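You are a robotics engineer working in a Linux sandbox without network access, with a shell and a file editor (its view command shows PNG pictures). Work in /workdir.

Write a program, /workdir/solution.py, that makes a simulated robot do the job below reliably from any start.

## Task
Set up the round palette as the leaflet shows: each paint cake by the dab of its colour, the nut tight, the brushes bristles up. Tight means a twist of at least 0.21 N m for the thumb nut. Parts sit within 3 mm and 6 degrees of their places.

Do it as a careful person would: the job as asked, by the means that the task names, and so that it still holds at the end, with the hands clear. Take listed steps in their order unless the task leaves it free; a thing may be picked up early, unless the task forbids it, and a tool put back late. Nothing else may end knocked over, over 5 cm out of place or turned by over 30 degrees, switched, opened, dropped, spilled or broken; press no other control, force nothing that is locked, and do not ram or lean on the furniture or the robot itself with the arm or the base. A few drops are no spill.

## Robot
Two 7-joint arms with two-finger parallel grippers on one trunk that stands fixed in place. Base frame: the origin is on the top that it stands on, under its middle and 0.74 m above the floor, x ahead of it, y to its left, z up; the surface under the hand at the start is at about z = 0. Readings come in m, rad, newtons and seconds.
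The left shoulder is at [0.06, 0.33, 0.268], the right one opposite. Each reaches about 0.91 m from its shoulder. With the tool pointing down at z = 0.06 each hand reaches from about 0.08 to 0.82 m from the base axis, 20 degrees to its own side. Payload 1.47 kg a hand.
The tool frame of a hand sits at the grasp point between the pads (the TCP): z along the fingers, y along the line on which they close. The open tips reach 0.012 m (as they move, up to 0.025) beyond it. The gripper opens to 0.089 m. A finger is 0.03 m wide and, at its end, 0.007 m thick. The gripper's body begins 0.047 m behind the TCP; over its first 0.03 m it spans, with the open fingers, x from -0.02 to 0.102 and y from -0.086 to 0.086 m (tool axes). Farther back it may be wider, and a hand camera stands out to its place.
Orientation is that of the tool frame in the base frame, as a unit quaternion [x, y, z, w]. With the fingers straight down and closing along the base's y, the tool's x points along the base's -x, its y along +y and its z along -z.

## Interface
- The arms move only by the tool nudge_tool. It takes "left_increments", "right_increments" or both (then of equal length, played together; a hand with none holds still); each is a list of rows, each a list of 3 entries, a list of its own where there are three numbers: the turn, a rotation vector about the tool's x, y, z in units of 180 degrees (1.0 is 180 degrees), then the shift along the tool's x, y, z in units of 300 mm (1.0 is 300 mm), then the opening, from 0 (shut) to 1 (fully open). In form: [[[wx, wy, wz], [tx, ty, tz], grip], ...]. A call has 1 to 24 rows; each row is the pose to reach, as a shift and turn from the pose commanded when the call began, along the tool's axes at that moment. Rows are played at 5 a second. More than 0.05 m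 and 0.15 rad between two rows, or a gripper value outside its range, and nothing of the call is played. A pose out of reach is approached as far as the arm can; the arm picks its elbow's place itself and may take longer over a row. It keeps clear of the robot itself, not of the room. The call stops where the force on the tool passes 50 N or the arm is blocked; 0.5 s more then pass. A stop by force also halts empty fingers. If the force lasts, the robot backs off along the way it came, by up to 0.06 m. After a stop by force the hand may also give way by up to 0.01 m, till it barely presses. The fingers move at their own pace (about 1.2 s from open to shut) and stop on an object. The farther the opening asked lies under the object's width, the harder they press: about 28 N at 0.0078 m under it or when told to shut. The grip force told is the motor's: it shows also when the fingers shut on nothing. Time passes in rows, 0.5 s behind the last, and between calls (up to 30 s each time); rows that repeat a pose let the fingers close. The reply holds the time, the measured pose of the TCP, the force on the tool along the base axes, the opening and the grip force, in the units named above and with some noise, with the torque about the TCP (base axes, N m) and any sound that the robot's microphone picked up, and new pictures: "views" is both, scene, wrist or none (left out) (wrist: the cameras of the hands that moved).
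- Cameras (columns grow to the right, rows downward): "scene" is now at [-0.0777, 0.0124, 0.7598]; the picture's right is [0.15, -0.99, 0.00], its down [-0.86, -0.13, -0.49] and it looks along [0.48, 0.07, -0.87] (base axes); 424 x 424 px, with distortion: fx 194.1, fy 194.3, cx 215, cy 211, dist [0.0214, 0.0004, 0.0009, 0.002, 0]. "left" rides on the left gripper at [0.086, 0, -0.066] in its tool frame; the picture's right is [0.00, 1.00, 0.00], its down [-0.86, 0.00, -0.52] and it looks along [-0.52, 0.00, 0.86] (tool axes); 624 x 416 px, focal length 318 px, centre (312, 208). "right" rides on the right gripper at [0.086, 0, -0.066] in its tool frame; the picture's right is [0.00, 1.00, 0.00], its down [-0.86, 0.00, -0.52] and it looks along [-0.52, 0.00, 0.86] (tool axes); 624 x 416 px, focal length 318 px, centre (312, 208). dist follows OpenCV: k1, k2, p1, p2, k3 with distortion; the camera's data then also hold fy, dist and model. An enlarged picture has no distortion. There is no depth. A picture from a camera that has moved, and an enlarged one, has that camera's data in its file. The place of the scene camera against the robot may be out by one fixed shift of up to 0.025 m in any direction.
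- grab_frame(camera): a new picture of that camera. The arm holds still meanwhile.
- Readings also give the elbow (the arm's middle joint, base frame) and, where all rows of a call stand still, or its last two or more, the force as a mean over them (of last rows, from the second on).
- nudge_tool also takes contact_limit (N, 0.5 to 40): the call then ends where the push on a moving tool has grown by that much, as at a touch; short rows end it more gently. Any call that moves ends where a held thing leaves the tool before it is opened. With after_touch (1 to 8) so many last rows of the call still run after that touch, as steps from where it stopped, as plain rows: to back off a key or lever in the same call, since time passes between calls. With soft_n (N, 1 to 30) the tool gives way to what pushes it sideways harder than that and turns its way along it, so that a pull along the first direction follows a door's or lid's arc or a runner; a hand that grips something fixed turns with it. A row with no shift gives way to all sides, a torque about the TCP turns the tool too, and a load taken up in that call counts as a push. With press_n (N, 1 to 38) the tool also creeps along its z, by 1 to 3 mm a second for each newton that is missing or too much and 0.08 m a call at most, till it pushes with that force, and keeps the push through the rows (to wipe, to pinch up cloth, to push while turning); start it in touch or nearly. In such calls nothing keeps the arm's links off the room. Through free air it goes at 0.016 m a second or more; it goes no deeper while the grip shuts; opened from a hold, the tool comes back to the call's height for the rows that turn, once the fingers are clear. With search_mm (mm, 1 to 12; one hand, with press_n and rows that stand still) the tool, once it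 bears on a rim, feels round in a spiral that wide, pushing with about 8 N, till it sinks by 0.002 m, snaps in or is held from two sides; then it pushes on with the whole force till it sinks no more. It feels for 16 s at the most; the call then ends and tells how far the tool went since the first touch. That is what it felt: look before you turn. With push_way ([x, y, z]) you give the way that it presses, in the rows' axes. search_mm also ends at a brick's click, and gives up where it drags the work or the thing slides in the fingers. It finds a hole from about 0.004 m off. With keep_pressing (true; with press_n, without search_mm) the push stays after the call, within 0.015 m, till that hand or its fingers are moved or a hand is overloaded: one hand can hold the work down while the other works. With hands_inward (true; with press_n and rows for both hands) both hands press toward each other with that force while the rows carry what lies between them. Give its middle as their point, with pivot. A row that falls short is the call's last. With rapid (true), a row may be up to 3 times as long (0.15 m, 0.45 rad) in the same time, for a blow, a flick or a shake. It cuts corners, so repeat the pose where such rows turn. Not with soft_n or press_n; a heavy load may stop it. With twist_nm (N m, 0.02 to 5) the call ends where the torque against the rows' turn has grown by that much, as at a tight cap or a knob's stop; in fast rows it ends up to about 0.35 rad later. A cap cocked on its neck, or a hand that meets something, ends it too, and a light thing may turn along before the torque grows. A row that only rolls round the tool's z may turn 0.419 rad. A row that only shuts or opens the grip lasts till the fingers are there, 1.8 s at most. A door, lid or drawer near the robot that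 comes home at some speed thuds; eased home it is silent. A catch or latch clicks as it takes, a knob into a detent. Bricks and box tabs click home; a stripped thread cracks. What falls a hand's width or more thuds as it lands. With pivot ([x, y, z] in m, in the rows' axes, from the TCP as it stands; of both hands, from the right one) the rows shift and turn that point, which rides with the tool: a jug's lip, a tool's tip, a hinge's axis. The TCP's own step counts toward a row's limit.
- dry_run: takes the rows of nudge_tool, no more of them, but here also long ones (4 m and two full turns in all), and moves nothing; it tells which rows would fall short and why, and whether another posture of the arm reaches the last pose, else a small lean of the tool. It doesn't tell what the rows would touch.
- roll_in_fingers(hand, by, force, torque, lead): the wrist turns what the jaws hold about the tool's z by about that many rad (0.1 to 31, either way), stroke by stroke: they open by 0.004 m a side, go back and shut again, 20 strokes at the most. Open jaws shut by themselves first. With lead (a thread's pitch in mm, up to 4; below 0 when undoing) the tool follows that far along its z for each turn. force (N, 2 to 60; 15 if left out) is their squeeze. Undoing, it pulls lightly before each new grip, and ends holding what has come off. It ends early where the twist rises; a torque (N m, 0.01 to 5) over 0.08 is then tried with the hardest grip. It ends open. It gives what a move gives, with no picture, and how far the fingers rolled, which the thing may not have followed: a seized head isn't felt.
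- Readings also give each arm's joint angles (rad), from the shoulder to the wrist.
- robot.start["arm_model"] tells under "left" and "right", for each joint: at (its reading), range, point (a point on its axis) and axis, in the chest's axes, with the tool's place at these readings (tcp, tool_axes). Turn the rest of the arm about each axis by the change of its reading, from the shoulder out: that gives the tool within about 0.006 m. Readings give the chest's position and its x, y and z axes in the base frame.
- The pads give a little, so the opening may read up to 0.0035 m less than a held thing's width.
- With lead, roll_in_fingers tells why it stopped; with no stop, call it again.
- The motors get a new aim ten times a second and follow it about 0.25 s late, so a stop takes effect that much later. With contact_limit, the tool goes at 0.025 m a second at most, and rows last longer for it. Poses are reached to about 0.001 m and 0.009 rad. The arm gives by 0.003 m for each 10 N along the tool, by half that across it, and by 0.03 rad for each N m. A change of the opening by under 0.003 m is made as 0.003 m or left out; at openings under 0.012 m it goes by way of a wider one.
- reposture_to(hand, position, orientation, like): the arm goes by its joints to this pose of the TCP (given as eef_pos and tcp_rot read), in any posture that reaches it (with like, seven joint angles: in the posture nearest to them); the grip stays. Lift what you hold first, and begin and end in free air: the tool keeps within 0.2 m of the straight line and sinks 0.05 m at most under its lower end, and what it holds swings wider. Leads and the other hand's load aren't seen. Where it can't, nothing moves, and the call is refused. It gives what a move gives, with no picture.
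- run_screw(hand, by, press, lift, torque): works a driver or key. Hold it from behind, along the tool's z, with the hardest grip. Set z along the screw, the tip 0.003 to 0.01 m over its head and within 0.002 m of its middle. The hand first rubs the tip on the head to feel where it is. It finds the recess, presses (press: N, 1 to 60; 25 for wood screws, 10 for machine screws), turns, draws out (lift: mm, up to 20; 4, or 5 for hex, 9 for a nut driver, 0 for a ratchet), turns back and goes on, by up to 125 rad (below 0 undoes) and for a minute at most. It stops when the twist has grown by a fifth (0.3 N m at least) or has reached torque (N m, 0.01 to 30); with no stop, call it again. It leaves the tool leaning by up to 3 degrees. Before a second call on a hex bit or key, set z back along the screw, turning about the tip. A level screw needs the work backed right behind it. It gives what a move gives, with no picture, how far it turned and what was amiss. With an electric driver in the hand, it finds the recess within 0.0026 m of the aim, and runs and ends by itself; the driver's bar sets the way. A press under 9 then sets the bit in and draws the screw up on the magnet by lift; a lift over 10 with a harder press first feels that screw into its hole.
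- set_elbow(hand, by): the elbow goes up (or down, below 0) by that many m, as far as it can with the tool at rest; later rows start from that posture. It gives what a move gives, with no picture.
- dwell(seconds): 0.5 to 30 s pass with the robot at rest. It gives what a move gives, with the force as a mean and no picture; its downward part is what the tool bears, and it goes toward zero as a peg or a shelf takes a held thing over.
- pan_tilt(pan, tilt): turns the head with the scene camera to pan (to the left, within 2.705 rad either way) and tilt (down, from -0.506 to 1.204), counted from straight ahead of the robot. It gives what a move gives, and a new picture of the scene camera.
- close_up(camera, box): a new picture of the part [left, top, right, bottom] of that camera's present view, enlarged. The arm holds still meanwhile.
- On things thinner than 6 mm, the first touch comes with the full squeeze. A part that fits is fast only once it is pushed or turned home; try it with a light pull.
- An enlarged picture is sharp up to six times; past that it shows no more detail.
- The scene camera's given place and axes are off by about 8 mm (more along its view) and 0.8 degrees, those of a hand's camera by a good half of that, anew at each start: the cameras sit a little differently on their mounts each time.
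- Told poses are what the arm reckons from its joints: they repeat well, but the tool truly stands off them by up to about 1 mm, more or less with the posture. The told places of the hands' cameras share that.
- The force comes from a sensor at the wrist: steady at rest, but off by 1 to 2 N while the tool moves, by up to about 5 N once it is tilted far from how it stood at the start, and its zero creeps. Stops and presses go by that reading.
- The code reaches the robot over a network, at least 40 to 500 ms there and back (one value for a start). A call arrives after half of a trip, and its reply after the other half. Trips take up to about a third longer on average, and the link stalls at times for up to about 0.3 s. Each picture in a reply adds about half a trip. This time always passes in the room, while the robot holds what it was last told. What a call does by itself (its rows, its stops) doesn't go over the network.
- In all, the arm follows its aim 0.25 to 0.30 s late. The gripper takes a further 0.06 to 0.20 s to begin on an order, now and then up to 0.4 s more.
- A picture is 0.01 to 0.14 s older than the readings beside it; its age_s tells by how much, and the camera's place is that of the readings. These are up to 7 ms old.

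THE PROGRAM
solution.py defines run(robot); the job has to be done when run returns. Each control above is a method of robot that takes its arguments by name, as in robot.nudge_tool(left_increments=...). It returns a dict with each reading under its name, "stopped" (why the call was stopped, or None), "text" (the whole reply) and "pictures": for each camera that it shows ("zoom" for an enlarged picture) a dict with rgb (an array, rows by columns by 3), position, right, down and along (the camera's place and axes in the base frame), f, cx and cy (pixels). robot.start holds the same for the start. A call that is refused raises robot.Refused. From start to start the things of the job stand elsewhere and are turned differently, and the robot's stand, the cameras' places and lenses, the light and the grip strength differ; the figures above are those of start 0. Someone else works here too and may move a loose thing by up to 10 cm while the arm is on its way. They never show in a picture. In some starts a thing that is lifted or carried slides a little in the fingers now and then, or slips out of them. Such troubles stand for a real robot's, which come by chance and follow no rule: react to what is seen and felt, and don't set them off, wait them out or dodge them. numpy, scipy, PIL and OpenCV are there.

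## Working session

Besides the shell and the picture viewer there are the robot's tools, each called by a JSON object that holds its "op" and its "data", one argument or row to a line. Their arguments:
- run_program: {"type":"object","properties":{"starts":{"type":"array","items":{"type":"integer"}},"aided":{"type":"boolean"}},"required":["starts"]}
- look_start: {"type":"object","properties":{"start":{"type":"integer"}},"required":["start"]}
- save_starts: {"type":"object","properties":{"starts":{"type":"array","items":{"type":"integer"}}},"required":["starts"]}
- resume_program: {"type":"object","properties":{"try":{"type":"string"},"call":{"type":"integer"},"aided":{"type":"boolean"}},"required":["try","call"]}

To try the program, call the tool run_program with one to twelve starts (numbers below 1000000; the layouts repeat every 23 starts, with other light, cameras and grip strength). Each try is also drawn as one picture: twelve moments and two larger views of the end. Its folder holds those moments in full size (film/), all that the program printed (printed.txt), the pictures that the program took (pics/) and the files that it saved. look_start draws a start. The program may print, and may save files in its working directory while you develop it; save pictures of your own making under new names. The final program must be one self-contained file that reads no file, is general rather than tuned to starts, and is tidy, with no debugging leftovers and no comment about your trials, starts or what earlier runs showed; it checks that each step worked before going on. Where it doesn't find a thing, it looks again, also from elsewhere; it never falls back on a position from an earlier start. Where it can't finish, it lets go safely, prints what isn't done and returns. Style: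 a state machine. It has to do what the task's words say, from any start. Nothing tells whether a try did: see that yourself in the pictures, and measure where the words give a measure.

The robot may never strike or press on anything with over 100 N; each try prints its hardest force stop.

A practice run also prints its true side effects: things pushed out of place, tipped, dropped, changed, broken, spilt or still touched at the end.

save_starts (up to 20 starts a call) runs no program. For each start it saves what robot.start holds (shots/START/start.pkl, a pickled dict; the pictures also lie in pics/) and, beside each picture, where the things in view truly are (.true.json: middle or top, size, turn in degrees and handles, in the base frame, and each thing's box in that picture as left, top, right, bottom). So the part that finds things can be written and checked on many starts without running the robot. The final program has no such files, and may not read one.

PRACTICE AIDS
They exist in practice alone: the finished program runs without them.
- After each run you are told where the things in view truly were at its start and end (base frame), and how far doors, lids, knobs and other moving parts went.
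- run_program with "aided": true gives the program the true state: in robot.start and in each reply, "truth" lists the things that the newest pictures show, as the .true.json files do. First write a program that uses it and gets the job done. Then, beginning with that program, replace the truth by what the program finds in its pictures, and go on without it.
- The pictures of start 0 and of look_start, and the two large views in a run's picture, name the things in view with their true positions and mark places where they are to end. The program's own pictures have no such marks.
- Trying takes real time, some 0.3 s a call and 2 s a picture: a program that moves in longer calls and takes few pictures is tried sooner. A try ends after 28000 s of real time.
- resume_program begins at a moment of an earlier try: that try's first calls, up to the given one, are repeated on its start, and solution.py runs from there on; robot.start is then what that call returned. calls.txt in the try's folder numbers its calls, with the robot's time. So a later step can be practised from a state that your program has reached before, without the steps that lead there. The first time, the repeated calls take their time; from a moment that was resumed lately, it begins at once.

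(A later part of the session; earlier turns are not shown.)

```bash
cd /workdir; cat src/p1_base.py src/p2_arm.py
```

```text
"""Sets up the round palette as its leaflet shows.

The hand cameras survey the table and are calibrated on the dish. A state machine then takes
the parts in the leaflet's order: it locates a part, grips it, measures how it sits in the
fingers and where the dish stands, inserts it by feel and checks by eye that it is seated.
Lengths are in m, angles in rad; poses are 4 x 4 matrices in the base frame.
"""
from copy import copy
from dataclasses import dataclass
from enum import Enum, auto

import cv2
import numpy as np
from scipy import ndimage, stats
from scipy.optimize import least_squares, linear_sum_assignment
from scipy.sparse.csgraph import dijkstra
from scipy.spatial.transform import Rotation

# ---------------------------------------------------------------------------------------------
# The kit
# ---------------------------------------------------------------------------------------------


@dataclass(frozen=True)
class Grip:
    """A way to hold an upright part: the fingers close along its y."""
    pitch: float        # of the fingers from straight down; above 0 the camera is on top
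    depth: float        # how far the fingers' leading corner passes the part's axis
    level: float        # of the fingers' lowest corner, over the part's underside
    cost: float


@dataclass(frozen=True)
class Kind:
    """Shape of a part. Its frame sits at its middle, with z pointing up once it is in place."""
    name: str
    radius: float       # half the side, if it is square
    height: float
    drop: float         # from this far over its seat it slides home when it is let go
    grips: tuple
    rounding: float = 0.0       # radius of its rims
    boss: float = 0.0           # height of a narrower stub under it
    square: bool = False
    reversible: bool = True


CAKE = Kind("paint cake", 0.0189, 0.019, 0.003, (
    Grip(0, 0.015, 0.008, 0), Grip(0.3, 0.021, 0.008, 0.6), Grip(-0.3, 0.021, 0.008, 1),
    Grip(0.6, 0.021, 0.008, 1.4), Grip(-0.6, 0.018, 0.008, 2), Grip(0.9, 0.016, 0.008, 2.5)),
    rounding=0.002)
PLATE = Kind("brush plate", 0.0275, 0.014, 0.006, (
    Grip(0.54, 0.012, 0.002, 0), Grip(0.72, 0.014, 0.002, 0.5), Grip(0.3, 0.018, 0.002, 0.5),
    Grip(0, 0.015, 0.002, 0.8), Grip(-0.5, 0.010, 0.002, 2)), square=True)
SLEEVE = Kind("spacer sleeve", 0.011, 0.050, 0.01, (
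    Grip(0, 0.015, 0.026, 0), Grip(0.35, 0.019, 0.022, 0.6), Grip(-0.3, 0.019, 0.022, 1),
    Grip(0.8, 0.009, 0.012, 2), Grip(-0.8, 0.009, 0.012, 2.5), Grip(1.1, 0.009, 0.016, 2.5)))
NUT = Kind("thumb nut", 0.0135, 0.018, 0.0015, (
    Grip(0, 0.015, 0.007, 0), Grip(0.4, 0.021, 0.004, 1), Grip(-0.4, 0.018, 0.004, 1.5),
    Grip(0.8, 0.011, 0.002, 3), Grip(-0.8, 0.011, 0.002, 3.5)), boss=0.005, reversible=False)
BRUSH = Kind("brush", 0.0056, 0.162, 0.009, (
    Grip(-0.75, 0.007, 0.103, 0), Grip(-1.0, 0.007, 0.104, 0.7), Grip(-1.2, 0.006, 0.107, 2),
    Grip(-1.0, 0.0045, 0.092, 1.5), Grip(-1.2, 0.0045, 0.092, 2.5), Grip(1.35, 0.0045, 0.093, 4),
    Grip(1.4, 0.007, 0.115, 6)), reversible=False)
KINDS = (BRUSH, PLATE, SLEEVE, NUT, CAKE)

DISH_RADIUS, DISH_FLOOR = 0.136, 0.012
WELL_RING, WELL_RADIUS, WELL_RIM = 0.095, 0.023, 0.019
DAB_RING, DAB_LEVEL, DAB_HALF_AXES = 0.1255, 0.0127, (0.0073, 0.0116)
POST_HALF, POST_SHOULDER, POST_TOP = 0.005, 0.090, 0.100
CRUISE = POST_TOP + 0.015       # things are carried with their underside at this height
THREAD_START, THREAD_PITCH_MM = 0.0975, 1.25
TIGHT_NM, TIGHTENING_NM = 0.21, 0.30
PLATE_HOLES = 0.0187 * np.array([(1, 1, 0), (1, -1, 0), (-1, 1, 0), (-1, -1, 0)])
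PLATE_HOLE_RADIUS, PLATE_SQUARE_HALF = 0.0066, 0.0055
SLEEVE_BORE = 0.0072
BRUSH_TAPER, BRUSH_HANDLE, BRUSH_FERRULE = 0.012, 0.105, 0.133    # from the handle's end
BRUSH_END_RADIUS = 0.003
BRUSH_ON_REST, REST_SPAN, REST_HALF_WIDTH, REST_TOP = 0.018, (0.043, 0.111), 0.02, 0.02
LEAFLET_WIDTH, LEAFLET_HEIGHT, LEAFLET_LEAN, LEAFLET_DEPTH = 0.42, 0.27, np.radians(30), 0.2
CLUTTER_HEIGHT = 0.035

# The cakes in the order of the leaflet's steps 2 to 4.
CAKE_ORDER = ("pink", "red", "orange", "yellow", "green", "teal", "blue", "purple",
              "black", "grey", "brown", "beige")
# The dabs, anticlockwise from the dish's x axis, along which the post's sides run.
DAB_ORDER = ("yellow", "black", "grey", "brown", "beige", "green", "teal", "blue", "purple",
             "pink", "red", "orange")
COLOURS = {"pink": (222, 116, 164), "red": (186, 57, 55), "orange": (222, 115, 51),
           "yellow": (234, 205, 46), "green": (71, 151, 69), "teal": (51, 155, 164),
           "blue": (58, 84, 175), "purple": (108, 70, 161), "black": (60, 60, 61),
           "grey": (138, 144, 149), "brown": (108, 73, 56), "beige": (192, 162, 104),
           "white": (230, 231, 224), "wood": (205, 140, 80), "brass": (180, 150, 70),
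           "glint": (255, 255, 200), "lacquer": (170, 55, 45), "bore": (40, 44, 52),
           "mat": (112, 130, 152)}

# ---------------------------------------------------------------------------------------------
# Geometry
# ---------------------------------------------------------------------------------------------

UP = np.array([0.0, 0.0, 1.0])


class Setback(Exception):
    """A step could not be carried out; the state machine tries it afresh."""


class NoWay(Setback):
    """A move could not be planned or was refused; nothing has moved."""


def frame(position=(0, 0, 0), turn=(0, 0, 0)):
    """Pose(s) from position(s) and rotation vector(s)."""
    position, turn = np.broadcast_arrays(np.asarray(position, float), np.asarray(turn, float))
    pose = np.tile(np.eye(4), position.shape[:-1] + (1, 1))
    matrices = Rotation.from_rotvec(turn.reshape(-1, 3).copy()).as_matrix()
    pose[..., :3, :3] = matrices.reshape(position.shape + (3,))
    pose[..., :3, 3] = position
    return pose


OVERTURNED = frame(turn=(np.pi, 0, 0))


def yawed(angles):
    return frame(turn=np.multiply.outer(angles, UP))


def moved(pose, shift):
    """The pose(s) shifted along the base axes."""
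    return frame(shift) @ pose


def inverse(pose):
    return np.linalg.inv(pose)


def apply(pose, points):
    """Points (n, 3) carried by pose(s) (..., 4, 4)."""
    return points @ np.swapaxes(pose[..., :3, :3], -1, -2) + pose[..., None, :3, 3]


def turn_of(pose):
    return Rotation.from_matrix(pose[..., :3, :3]).as_rotvec()


def norm(vectors):
    return np.sqrt(np.einsum("...i,...i", vectors, vectors))


def unit(vectors):
    return vectors / np.maximum(norm(vectors), 1e-12)[..., None]


def round_trip(count):
    return np.arange(count) * 2 * np.pi / count


def heading(angles):
    return np.stack([np.cos(angles), np.sin(angles), np.zeros_like(angles)], -1)


SPOKES = heading(round_trip(len(DAB_ORDER)))      # toward the wells and dabs, in the dish's frame


def bearing_of(pose):
    """The direction in which the pose's z points, seen from above."""
    return np.arctan2(pose[1, 2], pose[0, 2])


def between(start, end, shares):
    """Poses on the straight way from start to end."""
    shares = np.asarray(shares, float)[:, None]
    step = inverse(start) @ end
    return start @ frame(shares * step[:3, 3], shares * turn_of(step))


def aligned(pose, axis):
    """The pose turned about its origin, the shortest way, until its z lies along axis."""
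    cross = np.cross(pose[:3, 2], axis)
    angle = np.arctan2(norm(cross), pose[:3, 2] @ axis)
    about = unit(cross) if norm(cross) > 1e-9 else pose[:3, 0]
    result = frame(turn=about * angle) @ pose
    result[:3, 3] = pose[:3, 3]
    return result


def levelled(pose, level):
    """The pose set upright at that height."""
    return moved(aligned(pose, UP), (level - pose[2, 3]) * UP)


def lean(pose):
    """Angle between the pose's z and the vertical."""
    return np.arccos(np.clip(pose[..., 2, 2], -1, 1))


@dataclass(eq=False)
class Solid:
    """A cylinder about its pose's z, or a box where two half widths are given."""
    pose: np.ndarray
    half_width: object
    half_height: float

    def distance(self, points):
        local = np.abs((points - self.pose[:3, 3]) @ self.pose[:3, :3])
        if np.ndim(self.half_width):
            excess = local - [*self.half_width, self.half_height]
        else:
            excess = np.stack([norm(local[..., :2]) - self.half_width,
                               local[..., 2] - self.half_height], -1)
        return norm(np.maximum(excess, 0)) + np.minimum(excess.max(-1), 0)

    @property
    def reach(self):
        return np.hypot(np.linalg.norm(self.half_width), self.half_height)


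def solid_of(kind, pose):
    return Solid(pose, (kind.radius,) * 2 if kind.square else kind.radius, kind.height / 2)


def nearest(solids, points, within=0.15):
    """Distance from each point to the nearest solid; solids farther off are skipped."""
    flat = points.reshape(-1, 3)
    result = np.full(len(flat), within)
    for solid in solids:
        near = norm(flat - solid.pose[:3, 3]) < solid.reach + within
        if near.any():
            result[near] = np.minimum(result[near], solid.distance(flat[near]))
    return result.reshape(points.shape[:-1])


@dataclass(eq=False)
class Part:
    """One part of the kit, and what is known of it."""
    kind: Kind
    colour: str
    pose: np.ndarray = None     # where it was seen last
    merit: float = 0.0          # how sure that sighting was
    rest: Solid = None          # the rest that a brush lies on
    seat: np.ndarray = None     # its place in the dish's frame, once it is in
    attempts: int = 0

    def __str__(self):
        return f"{self.colour} {self.kind.name}" if self.kind is CAKE else self.kind.name


@dataclass(eq=False)
class Slot:
    """Where a part belongs."""
    kind: Kind
    colour: str
    pose: np.ndarray            # in the dish's frame
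    mouth: float                # how far over its seat the part first meets the well, post or hole
    screwed: bool = False       # whether the part of the step before is screwed down to it
    part: Part = None           # what fills it

    def __str__(self):
        return str(Part(self.kind, self.colour))

    @property
    def rise(self):
        """How far over its seat the part arrives: clear of the post and of the brushes."""
        if self.kind is BRUSH:
            return BRUSH.height + 0.03
        return max(self.mouth + 0.03, CRUISE - self.pose[2, 3] + self.kind.height / 2)


def leaflet_slots():
    """The places of all parts, in the order of the leaflet's steps."""
    def slot(kind, colour, foot, mouth, spot=(0, 0, 0), screwed=False):
        return Slot(kind, colour, frame(spot + (foot + kind.height / 2) * UP), mouth - foot, screwed)

    wells = dict(zip(DAB_ORDER, SPOKES * WELL_RING))
    lower_plate = DISH_FLOOR + PLATE.height
    return [*[slot(CAKE, colour, DISH_FLOOR, WELL_RIM, wells[colour]) for colour in CAKE_ORDER],
            slot(PLATE, "wood", DISH_FLOOR, POST_TOP),
            slot(SLEEVE, "bore", lower_plate, POST_TOP),
            slot(PLATE, "wood", lower_plate + SLEEVE.height, POST_TOP),
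            slot(NUT, "brass", THREAD_START, POST_TOP),
            slot(NUT, "brass", POST_SHOULDER, POST_TOP, screwed=True),
            *[slot(BRUSH, "lacquer", DISH_FLOOR, POST_SHOULDER, hole) for hole in PLATE_HOLES]]


def matched(kind, pose, like):
    """Of the poses in which a part looks as it does at pose, the one that is nearest to like."""
    if kind.reversible and pose[:3, 2] @ like[:3, 2] < 0:
        pose = pose @ OVERTURNED
    turn = inverse(pose) @ like
    spin = np.arctan2(turn[1, 0] - turn[0, 1], turn[0, 0] + turn[1, 1])
    return pose @ yawed(np.round(spin / (np.pi / 2)) * np.pi / 2 if kind.square else spin)


def balls_of(kind, pose):
    """Balls (x, y, z, radius) that fill a part."""
    size = min(kind.radius, kind.height / 2, 0.007)
    spread, top = kind.radius - size, kind.height / 2 - size
    ring = heading(round_trip(8)) * spread
    if kind.square:
        ring[1::2] *= np.sqrt(2)
    ring = np.vstack([ring, np.zeros(3)]) if spread > 0 else np.zeros((1, 3))
    levels = np.linspace(-top, top, int(np.ceil(top / size)) + 1)
    centres = apply(pose, np.concatenate([ring + level * UP for level in levels]))
    return np.c_[centres, np.full(len(centres), size)]


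def ball_gap(first, second):
    """Least gap between two sets of balls (..., n, 4) and (..., m, 4)."""
    centres, others = first[..., :3], second[..., :3]
    squares = (norm(centres)[..., :, None] ** 2 + norm(others)[..., None, :] ** 2
               - 2 * centres @ np.swapaxes(others, -1, -2))
    gaps = np.sqrt(np.maximum(squares, 0)) - first[..., :, None, 3] - second[..., None, :, 3]
    return gaps.min((-1, -2))


def carried(pose, balls):
    """Balls (n, 4) carried by pose(s)."""
    centres = apply(pose, balls[:, :3])
    return np.concatenate([centres, np.broadcast_to(balls[:, 3:], centres.shape[:-1] + (1,))], -1)


# ---------------------------------------------------------------------------------------------
# The robot
# ---------------------------------------------------------------------------------------------

FULL_OPENING = 0.0888
FINGER_HALF_WIDTH = 0.015
FINGERS_DOWN = OVERTURNED
CAMERA_MOUNT = frame((0.0863, 0, -0.0664), (0, -0.5435, 0)) @ yawed(np.pi / 2)
GRIPPER_BODY = np.array([(0, y, -0.068, 0.023) for y in (-0.03, -0.01, 0.01, 0.03)]
                        + [(0, y, -0.1, 0.032) for y in (-0.02, 0.02)]
                        + [(0, 0, -0.135, 0.046), (0, 0, -0.17, 0.048), (0, 0, -0.21, 0.042), (0, 0, -0.25, 0.042)]
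                        + [(-0.046, 0, -0.092, 0.02), (-0.046, 0, -0.115, 0.02)]
                        + [(0.094, 0, -0.08, 0.021), (0.072, 0, -0.103, 0.009), (0.055, 0, -0.115, 0.009)])
MAST = np.array([(0, 0, 0.02, 0.03), (0, 0, 0.06, 0.025), (0, 0, 0.1, 0.022), (-0.04, 0, 0.12, 0.025)]
                + [(-0.14 * (z - 0.12), 0, z, 0.022) for z in np.arange(0.14, 0.72, 0.03)]
                + [(-0.08, 0, 0.76, 0.08)])


def fingertip(opening):
    """How far the tips reach beyond the TCP; the fingers swing on parallel links."""
    return np.sqrt(0.055 ** 2 - (opening / 2 - 0.0089) ** 2) - 0.030


def finger_balls(opening):
    """The fingers and their links, as balls in the tool frame."""
    tip, half = fingertip(opening), opening / 2
    joint = np.array([0, half + 0.010, tip - 0.045, 0.013])
    knuckle = np.array([0, 0.045 + 0.355 * opening, -0.04 - 0.4 * opening, 0.012])
    one = np.array([(x, half + 0.0035, tip - z, 0.0035)
                    for x in np.linspace(-0.0125, 0.0125, 5) for z in (0.003, 0.011)]
                   + [(x, half + 0.007, tip - z, 0.0075) for x in (-0.008, 0.008) for z in (0.022, 0.034)]
                   + [joint, (joint + knuckle) / 2, knuckle])
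    return np.vstack([one, one * [1, -1, 1, 1]])


def hand_balls(opening):
    return np.vstack([finger_balls(opening), GRIPPER_BODY])


class Link:
    """The line to the robot; it keeps the newest readings."""

    def __init__(self, robot):
        self.robot = robot
        self.readings = dict(robot.start)

    def call(self, control, **arguments):
        try:
            reply = getattr(self.robot, control)(**arguments)
        except self.robot.Refused as refusal:
            raise NoWay(f"{control} was refused: {refusal}") from refusal
        self.readings.update(reply)
        return reply


class Arm:
    """Kinematics and moves of one arm, and what its hand holds."""

    def __init__(self, link, side):
        self.link, self.side = link, side
        model = link.readings["arm_model"][side]
        chest = np.array(link.readings["chest position"])
        self.zero = np.array(model["at"])
        self.low, self.high = np.array(model["range"]).T
        self.points = np.array(model["point"]) + chest
        self.axes = unit(np.array(model["axis"]))
        self.flange = frame(np.array(model["tcp"]) + chest,
                            Rotation.from_matrix(np.array(model["tool_axes"]).T).as_rotvec())
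        self.shoulder = self.points[1]
        self.outward = np.sign(self.shoulder[1])
        self.column = np.array([(*self.shoulder[:2], z, radius) for z, radius in
                                ((-0.01, 0.066), (0.04, 0.052), (0.09, 0.05), (0.14, 0.05), (0.19, 0.055))])
        self.aim = self.pose                # the pose last commanded
        self.grip = self.opening            # the opening last commanded
        self.camera_error = np.eye(4)       # shift and turn of the camera on its mount
        self.mat_tint = None                # the mat's tint as that camera sees it
        self.load = None                    # the part in the fingers
        self.hold = None                    # its pose in the tool frame
        self.at_rest = self.keep_out()      # where the arm stands while the other one works

    def reading(self, name):
        return self.link.readings[f"{self.side}_{name}"]

    @property
    def pose(self):
        return frame(self.reading("eef_pos"), Rotation.from_quat(self.reading("tcp_rot")).as_rotvec())

    @property
    def joints(self):
        return np.array(self.reading("joint angles"))

    @property
    def opening(self):
        return self.reading("width")

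    def forward(self, postures):
        """Tool poses, and points on and directions of the joint axes, for postures (n, 7)."""
        turns = frame(turn=(postures - self.zero)[..., None] * self.axes)
        turns[..., :3, 3] = self.points - np.einsum("njab,jb->nja", turns[..., :3, :3], self.points)
        chain = turns.copy()
        for joint in range(1, 7):
            chain[:, joint] = chain[:, joint - 1] @ turns[:, joint]
        axes = np.einsum("njab,jb->nja", chain[..., :3, :3], self.axes)
        points = np.einsum("njab,jb->nja", chain[..., :3, :3], self.points) + chain[..., :3, 3]
        return chain[:, -1] @ self.flange, points, axes

    def solve(self, poses, seeds, steps=12):
        """Postures near the seeds that reach the poses, and which of them do."""
        postures = np.array(seeds, float)
        for _ in range(steps):
            tools, points, axes = self.forward(postures)
            error = np.c_[poses[:, :3, 3] - tools[:, :3, 3],
                          0.3 * turn_of(poses[:, :3, :3] @ np.swapaxes(tools[:, :3, :3], 1, 2))]
            columns = np.concatenate([np.cross(axes, tools[:, None, :3, 3] - points), 0.3 * axes], -1)
            free = np.ones_like(postures)
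            for _ in range(2):
                usable = columns * free[..., None]
                gram = np.swapaxes(usable, 1, 2) @ usable + 2e-4 * np.eye(6)
                change = (usable @ np.linalg.solve(gram, error[..., None]))[..., 0]
                free *= ~(((postures <= self.low + 0.06) & (change < 0))
                          | ((postures >= self.high - 0.06) & (change > 0)))
            change /= np.maximum(np.abs(change).max(1, keepdims=True) / 0.5, 1)
            postures = np.clip(postures + change, self.low + 0.06, self.high - 0.06)
        return postures, norm(error) < 0.002

    def postures_for(self, poses):
        """Elbow-up postures for the poses: (indices of the poses, postures)."""
        swings = np.array([(0, 0), (0.9, 0), (-0.9, 0), (0, 1.6), (0, -1.6), (0, 2.8), (0, -2.8)])
        index = np.repeat(np.arange(len(poses)), len(swings))
        elbow, wrist = np.tile(swings, (len(poses), 1)).T
        toward = poses[index, :3, 3] - 0.2 * poses[index, :3, 2] - self.shoulder
        bearing = np.arctan2(toward[:, 1], toward[:, 0]) * self.axes[0, 2]
        seeds = np.tile([0, -0.1, 0, 2.1, 0, 1.0, 0], (len(index), 1))
        seeds[:, 0], seeds[:, 2], seeds[:, 4] = bearing - 0.8 * elbow, elbow, wrist
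        tools, _, axes = self.forward(seeds)
        across, wanted = tools[:, :3, 0], poses[index, :3, 0]
        seeds[:, 6] = np.arctan2(np.sum(np.cross(across, wanted) * axes[:, 6], 1), np.sum(across * wanted, 1))
        postures, reached = self.solve(poses[index], np.clip(seeds, self.low + 0.1, self.high - 0.1), 25)
        return index[reached], postures[reached]

    def strain(self, postures):
        """How awkward the postures are: twisted, stretched or near a joint's stop."""
        room = np.minimum(postures - self.low, self.high - postures)
        return (0.5 * postures[:, 2] ** 2 + 0.12 * postures[:, 4] ** 2
                + 6 * (np.maximum(0.35 - room, 0) ** 2).sum(1)
                + 3 * np.maximum(0.7 - postures[:, 3], 0))

    def shape(self, postures):
        """Tool poses, and the upper arm and the forearm as balls."""
        tools, points, axes = self.forward(postures)
        shoulder, bend, elbow, wrist = (points[:, joint] for joint in (1, 2, 3, 4))
        along = axes[:, 4] * np.sum((wrist - elbow) * axes[:, 4], 1, keepdims=True)

        def balls(*entries):
            return np.stack([np.c_[centre, np.full(len(centre), radius)] for centre, radius in entries], 1)

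        upper = balls(*[(shoulder + share * (bend - shoulder) + side * axes[:, 1], 0.05)
                        for share in (0, 0.25) for side in (-0.045, 0.045)],
                      *[(shoulder + share * (bend - shoulder), 0.055) for share in (0.5, 0.75)],
                      *[(elbow + side * axes[:, 3], 0.05) for side in (-0.045, 0.045)])
        lower = balls(*[(wrist - share * along, 0.05) for share in (0.8, 0.6, 0.4, 0.2)],
                      *[(wrist + side * axes[:, 5], 0.042) for side in (-0.025, 0.025)])
        return tools, upper, lower

    def balls(self):
        """The whole arm as it stands."""
        _, upper, lower = self.shape(self.joints[None])
        return np.vstack([self.column, upper[0], lower[0], carried(self.pose, hand_balls(self.opening))])

    def keep_out(self):
        """The room that the robot keeps free round this arm; more round the links that move."""
        balls = np.vstack([self.balls(), carried(self.pose, self.burden())])
        balls[len(self.column):, 3] += 0.015
        return balls

    def burden(self):
        """The hand and what it holds, as balls in the tool frame."""
        balls = hand_balls(self.opening)
        return np.vstack([balls, balls_of(self.load.kind, self.hold)]) if self.load else balls

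    def lowest(self):
        """Height of the lowest point of the hand and of what it holds."""
        balls = carried(self.pose, self.burden())
        return (balls[:, 2] - balls[:, 3]).min()

    def is_gripping(self):
        """Whether something keeps the fingers from the opening that they were told."""
        return self.opening > self.grip + 0.0025

    def _play(self, poses, **options):
        steps = inverse(self.aim) @ poses
        grip = float(np.clip(self.grip / FULL_OPENING, 0, 1))
        rows = [[(turn_of(step) / np.pi).tolist(), (step[:3, 3] / 0.3).tolist(), grip] for step in steps]
        reply = self.link.call("nudge_tool", **{f"{self.side}_increments": rows}, **options)
        return reply["stopped"] or next((f"{key}: {reply[key]}" for key in reply if "out of reach" in key), None)

    def _resync(self):
        if norm(self.pose[:3, 3] - self.aim[:3, 3]) > 0.003 or norm(turn_of(inverse(self.aim) @ self.pose)) > 0.03:
            self.aim = self.pose

    def glide(self, goal, stride=0.035, **options):
        """Moves the tool straight to goal. Returns why it was stopped, if it was."""
        start = self.aim
        way = goal[:3, 3] - start[:3, 3]
        count = int(np.ceil(max(norm(way) / stride, norm(turn_of(inverse(start) @ goal)) / 0.12, 1)))
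        poses = between(start, goal, np.arange(1, count + 1) / count)
        stopped = None
        for first in range(0, count, 24):
            stopped = self._play(poses[first:first + 24], **options)
            self.aim = poses[first:first + 24][-1]
            if stopped:
                share = (self.pose[:3, 3] - start[:3, 3]) @ way / max(way @ way, 1e-9)
                self.aim = between(start, goal, [share])[0]
                break
        self._resync()
        return stopped

    def rise(self, height, **options):
        return self.glide(moved(self.aim, height * UP), **options)

    def set_opening(self, opening):
        self.grip = opening
        self._play(self.aim[None])

    def press_down(self, force, **options):
        self._play(np.stack([self.aim] * 2), press_n=force, push_way=(-self.aim[2, :3]).tolist(), **options)
        self.aim = self.pose

    def swing(self, goal, posture):
        """Goes by the joints to goal, in that posture. Returns why it was stopped, if it was."""
        reply = self.link.call("reposture_to", hand=self.side, position=goal[:3, 3].tolist(),
                               orientation=Rotation.from_matrix(goal[:3, :3]).as_quat().tolist(),
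                               like=posture.tolist())
        self.aim = goal
        self._resync()
        return reply["stopped"]

    def roll(self, angle, **options):
        """Screws on what is between the jaws. Returns the reply."""
        reply = self.link.call("roll_in_fingers", hand=self.side, by=angle, **options)
        self.aim, self.grip = self.pose, self.opening
        return reply
```

```bash
cd /workdir; cat src/p3_room.py src/p4_view.py src/p5_fit.py
```

```text
# ---------------------------------------------------------------------------------------------
# The room and the ways through it
# ---------------------------------------------------------------------------------------------

HOVER_MARGIN, OWN_MARGIN = 0.03, 0.028      # least gaps at rest: to the room and to the robot
TRAVEL_MARGIN, TRAVEL_FLOOR = 0.05, POST_TOP + 0.003
FUNNEL = 0.06               # the margin's growth with each rad that a way leads from a tight end
LOADED_SWING = 1.2          # the most that a joint turns at one go while the hand is loaded
UNSURVEYED = (Solid(frame((0.4, 0, 0)), (1.2, 1.5), LEAFLET_HEIGHT - 0.01),
              Solid(frame((1.14, 0, 0)), (0.5, 1.5), 1.5))


@dataclass
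class Descent:
    """A way down to one of several poses."""
    cost: float
    index: int
    top: np.ndarray         # the pose that it starts from
    posture: np.ndarray


class Room:
    """What the arms have to keep clear of, and how they get about."""

    def __init__(self, arms):
        self.arms = arms
        self.fixtures = list(UNSURVEYED)
        self.clutter = []
        self.mat = None         # the mat's outline
        self.dish = None
        self.parts = []
        self.shunned = []

    def other(self, arm):
        return next(other for other in self.arms if other is not arm)

    def place_dish(self, pose):
        self.dish = pose
        for part in self.parts:
            if part.seat is not None:
                part.pose = pose @ part.seat

    def loose(self):
        """The parts that are neither in place nor in a hand."""
        return [part for part in self.parts
                if part.seat is None and all(part is not arm.load for arm in self.arms)]

    def is_on_mat(self, point, margin=0.0):
        """Whether the point lies over the mat, and beside the dish and the fixtures."""
        return (cv2.pointPolygonTest(self.mat, point[:2].tolist(), True) > margin
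                and norm(point[:2] - self.dish[:2, 3]) > DISH_RADIUS + margin
                and nearest(self.fixtures, point) > margin)

    def uprights(self, without=None):
        """Everything that stands out from the table and from the dish's floor."""
        held = [arm.load for arm in self.arms]
        solids = [solid_of(part.kind, part.pose) for part in self.parts
                  if part.merit and part is not without and part not in held]
        if self.dish is not None:
            solids += [Solid(self.dish, POST_HALF * 1.3, POST_TOP)]
        return solids + self.clutter + self.fixtures

    def solids(self, without=None):
        solids = self.uprights(without) + [part.rest for part in self.parts if part.rest]
        return solids if self.dish is None else [*solids, Solid(self.dish, DISH_RADIUS, DISH_FLOOR), *self.wells()]

    def wells(self):
        return [Solid(well, WELL_RADIUS, WELL_RIM) for well in self.dish @ frame(SPOKES * WELL_RING)]

    def clearance(self, balls, without=None):
        """Least gap between each set of balls (..., n, 4) and the table with all on it."""
        gaps = np.minimum(nearest(self.solids(without), balls[..., :3], 0.12), balls[..., 2])
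        return (gaps - balls[..., 3]).min(-1)

    def freedom(self, arm, postures, burden, without=None):
        """For each posture: the least gap to the room, and that to the robot itself.

        The robot guards itself as though its fingers were wide open.
        """
        tools, upper, lower = arm.shape(postures)
        hand = carried(tools, np.vstack([burden, finger_balls(FULL_OPENING)]))
        outer = np.concatenate([hand, lower], 1)
        other = self.other(arm)
        guarded = np.vstack([MAST, other.keep_out() if other.load else other.at_rest])
        whole = np.concatenate([outer, upper], 1)
        return (self.clearance(np.concatenate([hand[:, :len(burden)], lower, upper[:, 4:]], 1), without),
                np.minimum.reduce([ball_gap(whole, guarded), ball_gap(outer, arm.column),
                                   ball_gap(outer, upper[:, :4]), ball_gap(hand, upper)]))

    def shun(self, arm, pose):
        """Notes a tool pose that has led to trouble; the like of it is chosen less readily."""
        self.shunned.append((arm, pose))

    def dislike(self, arm, poses, gap, own_gap):
        """The cost of tool poses: for tight quarters, for reaching across and for past trouble."""
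        costs = 40 * np.maximum(0.02 - gap, 0) + 60 * np.maximum(0.055 - own_gap, 0)
        costs += 2 * np.maximum(-arm.outward * poses[:, 1, 3], 0)
        for pose in (pose for whose, pose in self.shunned if whose is arm):
            steps = inverse(pose) @ poses
            costs += 3 * np.exp(-(norm(steps[:, :3, 3]) / 0.04) ** 2 - (norm(turn_of(steps)) / 0.4) ** 2)
        return costs

    def stances(self, arm, poses, burden, margin, without=None):
        """The ways to put the tool at the poses: (indices of the poses, postures, costs)."""
        roomy = np.flatnonzero(self.clearance(carried(poses, burden), without) > margin)
        if not len(roomy):
            return roomy, np.zeros((0, 7)), np.zeros(0)
        index, postures = arm.postures_for(poses[roomy])
        if not len(index):
            return index, postures, np.zeros(0)
        gap, own_gap = self.freedom(arm, postures, burden, without)
        costs = arm.strain(postures) + self.dislike(arm, poses[roomy[index]], gap, own_gap)
        good = (gap > margin) & (own_gap > OWN_MARGIN)
        return roomy[index[good]], postures[good], costs[good]

    def finger_room(self, poses, opening, part):
        """The gap beside the fingers as they come down to the poses; below 0 if they hit."""
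        fingers = finger_balls(opening)
        lowest, *higher = (self.clearance(carried(moved(poses, rise * UP), fingers), part)
                           for rise in (0, 0.005, 0.02, 0.04))
        return np.where(lowest > -0.001, np.min(higher, 0), -1)

    def descents(self, arm, poses, rise, opening, part):
        """The ways to bring the hand down to the poses from rise above them, cheapest first."""
        gaps = self.finger_room(poses, opening, part) if len(poses) else np.zeros(0)
        roomy = np.flatnonzero(gaps > 0.002)
        if not len(roomy):
            return []
        body = np.vstack([finger_balls(opening).reshape(2, -1, 4)[:, -3:].reshape(-1, 4), GRIPPER_BODY])
        index, postures, costs = self.stances(arm, poses[roomy], body, 0.003, part)
        if not len(index):
            return []
        index = roomy[index]
        tops = moved(poses[index], rise * UP)
        postures, reached = arm.solve(tops, postures)
        gap, own_gap = self.freedom(arm, postures, body)
        costs += 0.5 * arm.strain(postures) + self.dislike(arm, tops, gap, own_gap)
        costs += 500 * np.maximum(0.0055 - gaps[index], 0)
        return [Descent(costs[way], index[way], tops[way], postures[way]) for way in np.argsort(costs)
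                if reached[way] and gap[way] > 0.003 and own_gap[way] > OWN_MARGIN]

    def route(self, arm, goal):
        """Postures that lead from where the arm stands to goal, clear of everything."""
        burden = arm.burden()

        def lowest(postures):
            return (apply(arm.forward(postures)[0], burden[:, :3])[..., 2] - burden[:, 3]).min(1)

        ends = np.stack([arm.joints, goal])
        gap, own_gap = self.freedom(arm, ends, burden)
        own_margin = min(0.045, own_gap.min() - 0.003)
        floor = min(TRAVEL_FLOOR, lowest(ends).min() - 0.003)

        def is_clear(postures):
            gaps, own_gaps = self.freedom(arm, postures, burden)
            funnels = gap - 0.003 + FUNNEL * np.abs(postures[:, None] - ends).max(-1)
            margins = funnels.min(1, initial=TRAVEL_MARGIN)
            return (gaps > margins) & (own_gaps > own_margin) & (lowest(postures) > floor)

        def is_open(start, end):
            way = np.linspace(start, end, 3 + int(np.abs(end - start)[:6].sum() / 0.06 + abs(end - start)[6] / 0.2))
            places = arm.forward(way)[0][:, :3, 3]
            stray = norm(places - np.linspace(places[0], places[-1], len(way))).max()
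            sag = min(places[0, 2], places[-1, 2]) - places[:, 2].min()
            return stray < 0.15 and sag < 0.035 and is_clear(way).all()

        if is_open(*ends):
            return ends[1:]
        line = np.linspace(*ends, 5)
        tools = arm.forward(line)[0]
        outward = unit((tools[:, :3, 3] - arm.shoulder) * [1, 1, 0])
        detours = np.concatenate([moved(tools, rise * UP + push * outward)
                                  for rise in (0, 0.05, 0.11, 0.2, 0.3) for push in (0, 0.1, -0.1)])
        vias, reached = arm.solve(detours, np.tile(line, (len(detours) // len(line), 1)))
        nodes = np.vstack([ends, vias[reached & is_clear(vias)]])
        steps = nodes[:, None] - nodes
        lengths = 0.8 + np.abs(steps).max(-1) + 0.5 * norm(steps)
        checked = set()
        for _ in range(150):
            distances, before = dijkstra(lengths, indices=0, return_predecessors=True)
            if np.isinf(distances[1]):
                break
            path = [1]
            while path[0] != 0:
                path.insert(0, before[path[0]])
            for leg in zip(path, path[1:]):
                if leg not in checked and not is_open(*nodes[list(leg)]):
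                    lengths[leg] = np.inf
                    break
                checked.add(leg)
            else:
                return nodes[path[1:]]
        raise NoWay(f"the {arm.side} arm has no clear way")

    def travel(self, arm, pose, posture):
        """Takes the tool to pose, with the arm in that posture."""
        corners = [arm.joints, *self.route(arm, posture)]
        stride = LOADED_SWING if arm.load else np.inf
        route = np.vstack([np.linspace(start, end, 2 + int(np.abs(end - start).max() / stride))[1:]
                           for start, end in zip(corners, corners[1:])])
        for goal, via in zip([*arm.forward(route)[0][:-1], pose], route):
            stopped = arm.swing(goal, via)
            if stopped:
                raise Setback(f"the {arm.side} arm was stopped on its way: {stopped}")

    def travel_by_any(self, arm, ways):
        """Takes the arm to the top of the first of the descents that it can get to."""
        tried = []
        for way in ways:
            if way.index not in tried and len(tried) < 6:
                try:
                    self.travel(arm, way.top, way.posture)
                    return way
                except NoWay:
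                    tried.append(way.index)
                    self.shun(arm, way.top)
        raise NoWay(f"the {arm.side} arm cannot get to where it is wanted")

    def travel_to_any(self, arm, poses, costs):
        """Takes the tool to the handiest of the poses."""
        index, postures, strains = self.stances(arm, poses, arm.burden(), HOVER_MARGIN)
        totals = costs[index] + strains + 0.4 * np.abs(postures - arm.joints).max(1, initial=0)
        self.travel_by_any(arm, [Descent(totals[way], index[way], poses[index[way]], postures[way])
                                 for way in np.argsort(totals)])

    def park(self, arm):
        """Takes the arm up and aside, out of the way of the other one."""
        spot = arm.shoulder * [1, 1, 0] + (0.17, 0.33 * arm.outward, 0.37)
        if norm(arm.pose[:3, 3] - spot) > 0.02:
            self.travel_to_any(arm, moved(yawed(round_trip(6)) @ FINGERS_DOWN, spot), np.zeros(6))
        arm.at_rest = arm.keep_out()

    def make_way_for(self, arm):
        """Parks the other arm, unless that one holds something."""
        if not self.other(arm).load:
            self.park(self.other(arm))

# ---------------------------------------------------------------------------------------------
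# Pictures
# ---------------------------------------------------------------------------------------------

LOOKING_DOWN = 0.5435       # pitch of the tool at which its camera looks straight down
MAT_COLOUR = np.array([112.0, 130.0, 152.0])
PLAN_CELL = 0.0015


def shadowed(eye, points, balls):
    """Whether a ball lies between the eye and each of the points."""
    ways = points - eye
    lengths = norm(ways)[..., None]
    offsets = balls[:, :3] - eye
    along = ways @ offsets.T / lengths
    near = np.clip(along, 0, lengths)
    return (norm(offsets) ** 2 - near * (2 * along - near) < balls[:, 3] ** 2).any(-1)


def hidden_by(solids, eye, points):
    """Whether a solid lies between the eye and each of the points."""
    ways = unit(eye - points)
    reach = norm(eye - points)
    gone = np.full(len(points), 0.002)
    hidden = np.zeros(len(points), bool)
    solids = [solid for solid in solids
              if shadowed(eye, points, np.array([[*solid.pose[:3, 3], solid.reach]])).any()]
    for _ in range(14):
        gap = nearest(solids, points + ways * gone[:, None], 0.1)
        hidden |= (gap < 0.0002) & (gone < reach)
        gone += np.maximum(gap, 0.002)
    return hidden


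def tint_of(colours):
    """Log ratios of red and of blue to green; they do not depend on the brightness."""
    logs = np.log(np.maximum(colours, 8))
    return logs[..., ::2] - logs[..., 1:2]


def mat_tint(rgb):
    """The tint of the mat in a picture that shows much of it: the commonest bluish one."""
    colours = cv2.blur(rgb, (5, 5))[::4, ::4].reshape(-1, 3).astype(float)
    tints = tint_of(colours[colours[:, 1] > 80])
    blueness = tints[:, 1] - tints[:, 0]
    tint = np.median(tints[blueness >= np.median(blueness)], 0)
    for _ in range(3):
        gaps = norm(tints - tint)
        tint = np.median(tints[gaps <= max(0.08, gaps.min())], 0)
    return tint


class View:
    """A picture of a hand's camera, balanced so that the mat has its usual colour."""

    def __init__(self, arm, picture, body):
        axes = np.c_[picture["right"], picture["down"], picture["along"]]
        self.told = frame(picture["position"], Rotation.from_matrix(axes).as_rotvec())
        self.arm, self.tool = arm, self.told @ inverse(CAMERA_MOUNT)
        fingers = carried(self.tool, finger_balls(arm.opening)) + [0, 0, 0, 0.0015]
        self.blockers = np.vstack([fingers, body])
        self.focal, self.centre = picture["f"], np.array([picture["cx"], picture["cy"]]) - 0.5
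        rgb = np.ascontiguousarray(picture["rgb"])
        self.size = np.array(rgb.shape[1::-1])
        if arm.mat_tint is None:
            arm.mat_tint = mat_tint(rgb)
        smooth = cv2.blur(rgb.astype(np.float32), (3, 3))
        mat = (norm(tint_of(smooth) - arm.mat_tint) < 0.08) & (smooth[..., 1] > 60)
        green = np.median(smooth[mat, 1]) if mat.mean() > 0.03 else MAT_COLOUR[1]
        gain = MAT_COLOUR / (green * np.exp(np.insert(arm.mat_tint, 1, 0)))
        self.image = (rgb * gain).astype(np.float32)

    @property
    def pose(self):
        return self.told @ self.arm.camera_error

    @property
    def eye(self):
        return self.pose[:3, 3]

    @property
    def middle(self):
        """The point of the table in the picture's middle."""
        return self.on_level(self.centre, 0)

    def between_fingers(self):
        """The same view for what lies between the pads, which nothing hides."""
        view = copy(self)
        view.blockers = np.zeros((0, 4))
        return view

    def pixels(self, points):
        pose = self.pose
        local = (points - pose[:3, 3]) @ pose[:3, :3]
        return local[..., :2] / np.maximum(local[..., 2:], 1e-3) * self.focal + self.centre

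    def on_level(self, pixels, level):
        """The points at that height which the pixels show."""
        flat = (np.asarray(pixels, float) - self.centre) / self.focal
        rays = np.concatenate([flat, np.ones_like(flat[..., :1])], -1) @ self.pose[:3, :3].T
        return self.eye + rays * (level - self.eye[2]) / np.minimum(rays[..., 2:], -1e-3)

    def scale(self, points):
        """Pixels to the metre at the points."""
        return self.focal / norm(points - self.eye)

    def frames(self, pixels):
        return ((pixels > 3) & (pixels < self.size - 4)).all(-1)

    def shows(self, points, solids=()):
        """Whether the points lie in the picture, with no solid and none of the robot before them."""
        shown = self.frames(self.pixels(points))
        shown[shown] = ~shadowed(self.eye, points[shown], self.blockers)
        if len(solids) and shown.any():
            shown[shown] = ~hidden_by(solids, self.eye, points[shown])
        return shown

    def sample(self, pixels):
        """The colours at pixels (..., 2)."""
        grid = pixels.reshape(-1, pixels.shape[-2], 2).astype(np.float32)
        colours = cv2.remap(self.image, grid, None, cv2.INTER_LINEAR, borderMode=cv2.BORDER_REPLICATE)
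        return colours.reshape(pixels.shape[:-1] + (3,))

    def colours(self, points):
        return self.sample(self.pixels(points))

    def plan(self, centre, reach, level, cell=PLAN_CELL):
        """The picture as a map of the plane at that height: (its points, their colours)."""
        steps = np.arange(-reach, reach, cell)
        points = np.stack(np.meshgrid(centre[0] + steps, centre[1] + steps, [level]), -1)[:, :, 0]
        pose = self.pose
        lens = np.array([[self.focal, 0, self.centre[0]], [0, self.focal, self.centre[1]], [0, 0, 1]])
        warp = lens @ pose[:3, :3].T @ np.c_[[cell, 0, 0], [0, cell, 0], points[0, 0] - pose[:3, 3]]
        return points, cv2.warpPerspective(self.image, warp, points.shape[:2],
                                           flags=cv2.INTER_LINEAR | cv2.WARP_INVERSE_MAP)


# ---------------------------------------------------------------------------------------------
# Fitting outlines to pictures
#
# An outline is an array (n, 4, 3): for each sample of an edge its point, its tangent and the
# normals of the two faces that meet there.
# ---------------------------------------------------------------------------------------------

EDGE_CONTRAST = 6.0
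ON_A_LEVEL = (0.01, 0.01, 0.00005, 0.0005, 0.0005, 0.2)      # slack of a thing that stands flat
ROUGHLY_FLAT = (0.01, 0.01, 0.01, 0.02, 0.02, 0.2)
IN_A_HOLE = (0.01, 0.01, 0.00005, 0.02, 0.02, 0.2)
ANY_WAY = (0.005, 0.005, 0.005, 0.15, 0.15, 0.15)
CAMERA_SLACK = np.array([0.004, 0.004, 0.004, 0.01, 0.01, 0.01])


def edge_samples(points, tangents, face, other_face):
    return np.stack(np.broadcast_arrays(points, unit(tangents), face, other_face), 1)


def oval_edge(half_axes, count, centre, face=None, wall=False):
    """A round edge: on a face, on a wall, or where the two meet."""
    outward = heading(round_trip(count) + np.pi / count)
    scale = np.append(np.broadcast_to(half_axes, 2), 0)
    return edge_samples(centre + outward * scale, np.cross(UP, outward) * scale,
                        outward if face is None else face, outward if wall else face)


def square_edge(half_side, count, level, face, wall=False):
    outward = np.repeat(heading(round_trip(4)), count, 0)
    along = np.cross(UP, outward)
    shares = np.tile(np.linspace(-1, 1, count + 2)[1:-1], 4)[:, None]
    return edge_samples((outward + along * shares) * half_side + level * UP, along,
                        face, outward if wall else face)


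def flank_edges(radius, levels, eye):
    """The two lines where a cylinder's wall turns away from the eye."""
    spread = np.arccos(min(radius / norm(eye[:2]), 1))
    outward = heading(np.arctan2(eye[1], eye[0]) + np.repeat([-spread, spread], len(levels)))
    points = outward * radius + np.outer(np.tile(levels, 2), UP)
    return edge_samples(points, UP, unit(eye - points), unit(eye - points))


def rounded_edges(kind, eye):
    """Where the rounded rims of a cylinder turn away from the eye."""
    outward = np.tile(heading(round_trip(48)), (2, 1))
    face = np.outer(np.repeat([1, -1], 48), UP)
    cores = outward * (kind.radius - kind.rounding) + face * (kind.height / 2 - kind.rounding)
    sight = unit(eye - cores)
    on_wall, on_face = (np.sum(sight * normal, 1, keepdims=True) for normal in (outward, face))
    points = cores + kind.rounding * unit(np.abs(on_face) * outward + np.abs(on_wall) * face)
    return edge_samples(points, np.cross(UP, outward), sight, sight)[(on_wall * on_face)[:, 0] < 0]


def brush_end(eye):
    """The stretch of the handle's blunt end that stands out against the background."""
    foot = -BRUSH.height / 2 * UP
    near = unit(eye * [1, 1, 0]) * np.sign(eye[2] - foot[2])
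    rim = oval_edge(BRUSH_END_RADIUS, 16, foot, unit(eye - foot))
    return rim[rim[:, 0] @ near > 0.5 * BRUSH_END_RADIUS]


def placed(pose, outline):
    result = outline @ pose[:3, :3].T
    result[:, 0] += pose[:3, 3]
    return result


def face_outline(kind, side=1):
    """The edges of a part's upper (1) or lower (-1) face."""
    face, level = side * UP, side * kind.height / 2 + (side < 0) * kind.boss
    if kind.square:
        holes = [oval_edge(PLATE_HOLE_RADIUS, 8, hole + level * UP, face) for hole in PLATE_HOLES]
        return np.concatenate([square_edge(kind.radius, 10, level, face, wall=True),
                               square_edge(PLATE_SQUARE_HALF, 2, level, face), *holes])
    rim = oval_edge(kind.radius, 36, level * UP, face, wall=True)
    return np.concatenate([rim, oval_edge(SLEEVE_BORE, 24, level * UP, face)]) if kind is SLEEVE else rim


def part_outline(kind, eye):
    """All edges of a part that an eye at that place in its frame may see."""
    foot = -kind.height / 2
    if kind is BRUSH:
        bands = [oval_edge(kind.radius, 16, (foot + level) * UP, wall=True)
                 for level in (BRUSH_HANDLE, BRUSH_FERRULE)]
        return np.concatenate([flank_edges(kind.radius, foot + np.linspace(BRUSH_TAPER, BRUSH_HANDLE + 0.008, 24), eye),
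                               brush_end(eye), *bands])
    faces = [rounded_edges(kind, eye)] if kind.rounding else [face_outline(kind, 1), face_outline(kind, -1)]
    if not kind.square and norm(eye[:2]) > 0.25 * abs(eye[2]):
        faces.append(flank_edges(kind.radius, np.arange(foot + kind.boss + 0.003, -foot - 0.002, 0.003), eye))
    return np.concatenate(faces)


def dish_outline(eye=None):
    dab = oval_edge(DAB_HALF_AXES, 16, np.array([DAB_RING, 0, DAB_LEVEL]), UP)
    return np.concatenate([oval_edge(DISH_RADIUS - 0.0005, 72, (DISH_FLOOR - 0.001) * UP, UP),
                           *[placed(turn, dab) for turn in yawed(round_trip(len(DAB_ORDER)))]])


@dataclass
class Trace:
    """The edges that one view shows near an outline."""
    view: View
    points: np.ndarray      # the outline's samples that the view can show, in the thing's frame
    pixels: np.ndarray      # the nearest edge to each
    normals: np.ndarray
    sharp: np.ndarray       # whether there is an edge at all
    share: float            # of the samples that face the camera, those that it can show

    def misfit(self, pose):
        return np.sum((self.view.pixels(apply(pose, self.points)) - self.pixels) * self.normals, 1)


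def trace(view, outline_for, pose, reach, solids):
    """Looks across each sample of the outline for the strongest edge within reach (m)."""
    outline = outline_for(apply(inverse(pose), view.eye[None])[0])
    points, tangents, *faces = placed(pose, outline).transpose(1, 0, 2)
    facing = np.max([np.sum(face * unit(view.eye - points), 1) for face in faces], 0) > 0.1
    shown = facing & view.shows(points, solids)
    if not shown.any():
        return None
    points, pixels = points[shown], view.pixels(points[shown])
    along = unit(view.pixels(points + 1e-4 * tangents[shown]) - pixels)
    normals = along[:, ::-1] * [1, -1]
    span = max(reach * view.scale(points).mean(), 2)
    offsets = np.arange(-np.ceil(span) - 1.5, np.ceil(span) + 2, 0.5)
    strips = (pixels[:, None, None] + offsets[:, None, None] * normals[:, None, None]
              + np.array([-1, 0, 1])[:, None] * along[:, None, None])
    profiles = view.sample(strips.reshape(len(points), -1, 2)).reshape(len(points), -1, 3, 3).mean(2)
    slopes, offsets = norm(profiles[:, 4:] - profiles[:, :-4]) / 2, offsets[2:-2]
    before, here, after = slopes[:, :-2], slopes[:, 1:-1], slopes[:, 2:]
    peaks = np.where((here >= before) & (here >= after), here, 0)
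    best = (np.sqrt(peaks) * np.exp(-0.5 * (offsets[1:-1] / span) ** 2)).argmax(1)
    rows = np.arange(len(points)), best
    fine = 0.25 * (after - before)[rows] / np.maximum((2 * here - before - after)[rows], 1e-3)
    found = pixels + (offsets[1:-1][best] + np.clip(fine, -0.25, 0.25))[:, None] * normals
    return Trace(view, outline[shown, 0], found, normals, peaks[rows] > EDGE_CONTRAST,
                 shown.sum() / facing.sum())


@dataclass
class Fit:
    pose: np.ndarray
    support: float      # share of the shown samples that lie on an edge
    shown: float        # share of the outline that the best view shows


def fit(views, outline_for, guess, slack, reach, solids=(), axes=np.eye(4), calibrate=False):
    """Moves a pose until its outline lies on the edges in the views.

    slack tells how far the guess may be out, in shift and turn along the given axes. With
    calibrate, the error of the camera on its mount is fitted too.
    """
    pivot = frame(guess[:3, 3], turn_of(axes))
    arm, slack = views[0].arm, np.array(slack)
    state = np.zeros(6)
    if calibrate:
        state = np.r_[state, np.r_[arm.camera_error[:3, 3], turn_of(arm.camera_error)] / CAMERA_SLACK]

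    def pose_at(state):
        if calibrate:
            arm.camera_error = frame(*(state[6:] * CAMERA_SLACK).reshape(2, 3))
        return pivot @ frame(*(state[:6] * slack).reshape(2, 3)) @ inverse(pivot) @ guess

    def residuals(state):
        pose = pose_at(state)
        misfits = np.concatenate([each.misfit(pose)[each.sharp] for each in traces])
        return np.r_[2 * misfits / np.sqrt(1 + (misfits / tolerance) ** 2), state]

    for shrink in (1, 0.5, 0.25, 0):
        traces = [each for view in views if (each := trace(view, outline_for, pose_at(state), reach * shrink, solids))]
        if not traces:
            return Fit(guess, 0.0, 0.0)
        tolerance = 0.8 + 0.5 * reach * shrink * views[0].scale(guess[:3, 3])
        state = least_squares(residuals, state, max_nfev=6).x
    pose = pose_at(state)
    near = [each.sharp & (np.abs(each.misfit(pose)) < 0.9 + 0.0002 * each.view.scale(pose[:3, 3])) for each in traces]
    return Fit(pose, np.concatenate(near).mean(), max(each.share for each in traces))


def edge_field(colours):
    """Direction of the edges in a map, as cosine and sine of twice their angle."""
    smooth = cv2.GaussianBlur(colours, (0, 0), 0.8)
    across, down = (cv2.Sobel(smooth, -1, *order) / 8 for order in ((1, 0), (0, 1)))
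    strength = (across ** 2 + down ** 2).sum(-1) + EDGE_CONTRAST ** 2
    return (across ** 2 - down ** 2).sum(-1) / strength, (2 * across * down).sum(-1) / strength


def matches(view, outline, poses, centre, reach, cell=PLAN_CELL, least=0.45):
    """Where a flat outline, in one of the poses about the origin, shows near centre; best first."""
    level = placed(poses[0], outline)[0, 0, 2]
    margin = norm(outline[:, 0, :2]).max()
    points, colours = view.plan(centre, reach + margin, level, cell)
    field = edge_field(colours)
    half = int(margin / cell) + 2
    scores = []
    for pose in poses:
        samples = placed(pose, outline)
        columns, rows = np.rint(samples[:, 0, :2] / cell).astype(int).T + half
        doubled = 2 * np.arctan2(samples[:, 1, 1], samples[:, 1, 0])
        kernels = np.zeros((2, 2 * half + 1, 2 * half + 1), np.float32)
        np.add.at(kernels, (slice(None), rows, columns), -np.array([np.cos(doubled), np.sin(doubled)]) / len(outline))
        scores.append(sum(cv2.filter2D(part, -1, kernel) for part, kernel in zip(field, kernels)))
    best, turn = np.max(scores, 0), np.argmax(scores, 0)
    peaks = np.argwhere((best > least) & (best == ndimage.maximum_filter(best, half)))
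    peaks = sorted((tuple(peak) for peak in peaks), key=lambda peak: -best[peak])
    return [moved(poses[turn[peak]], points[peak] * [1, 1, 0]) for peak in peaks
            if norm(points[peak][:2] - centre[:2]) < reach and view.shows(points[peak][None])[0]]
```

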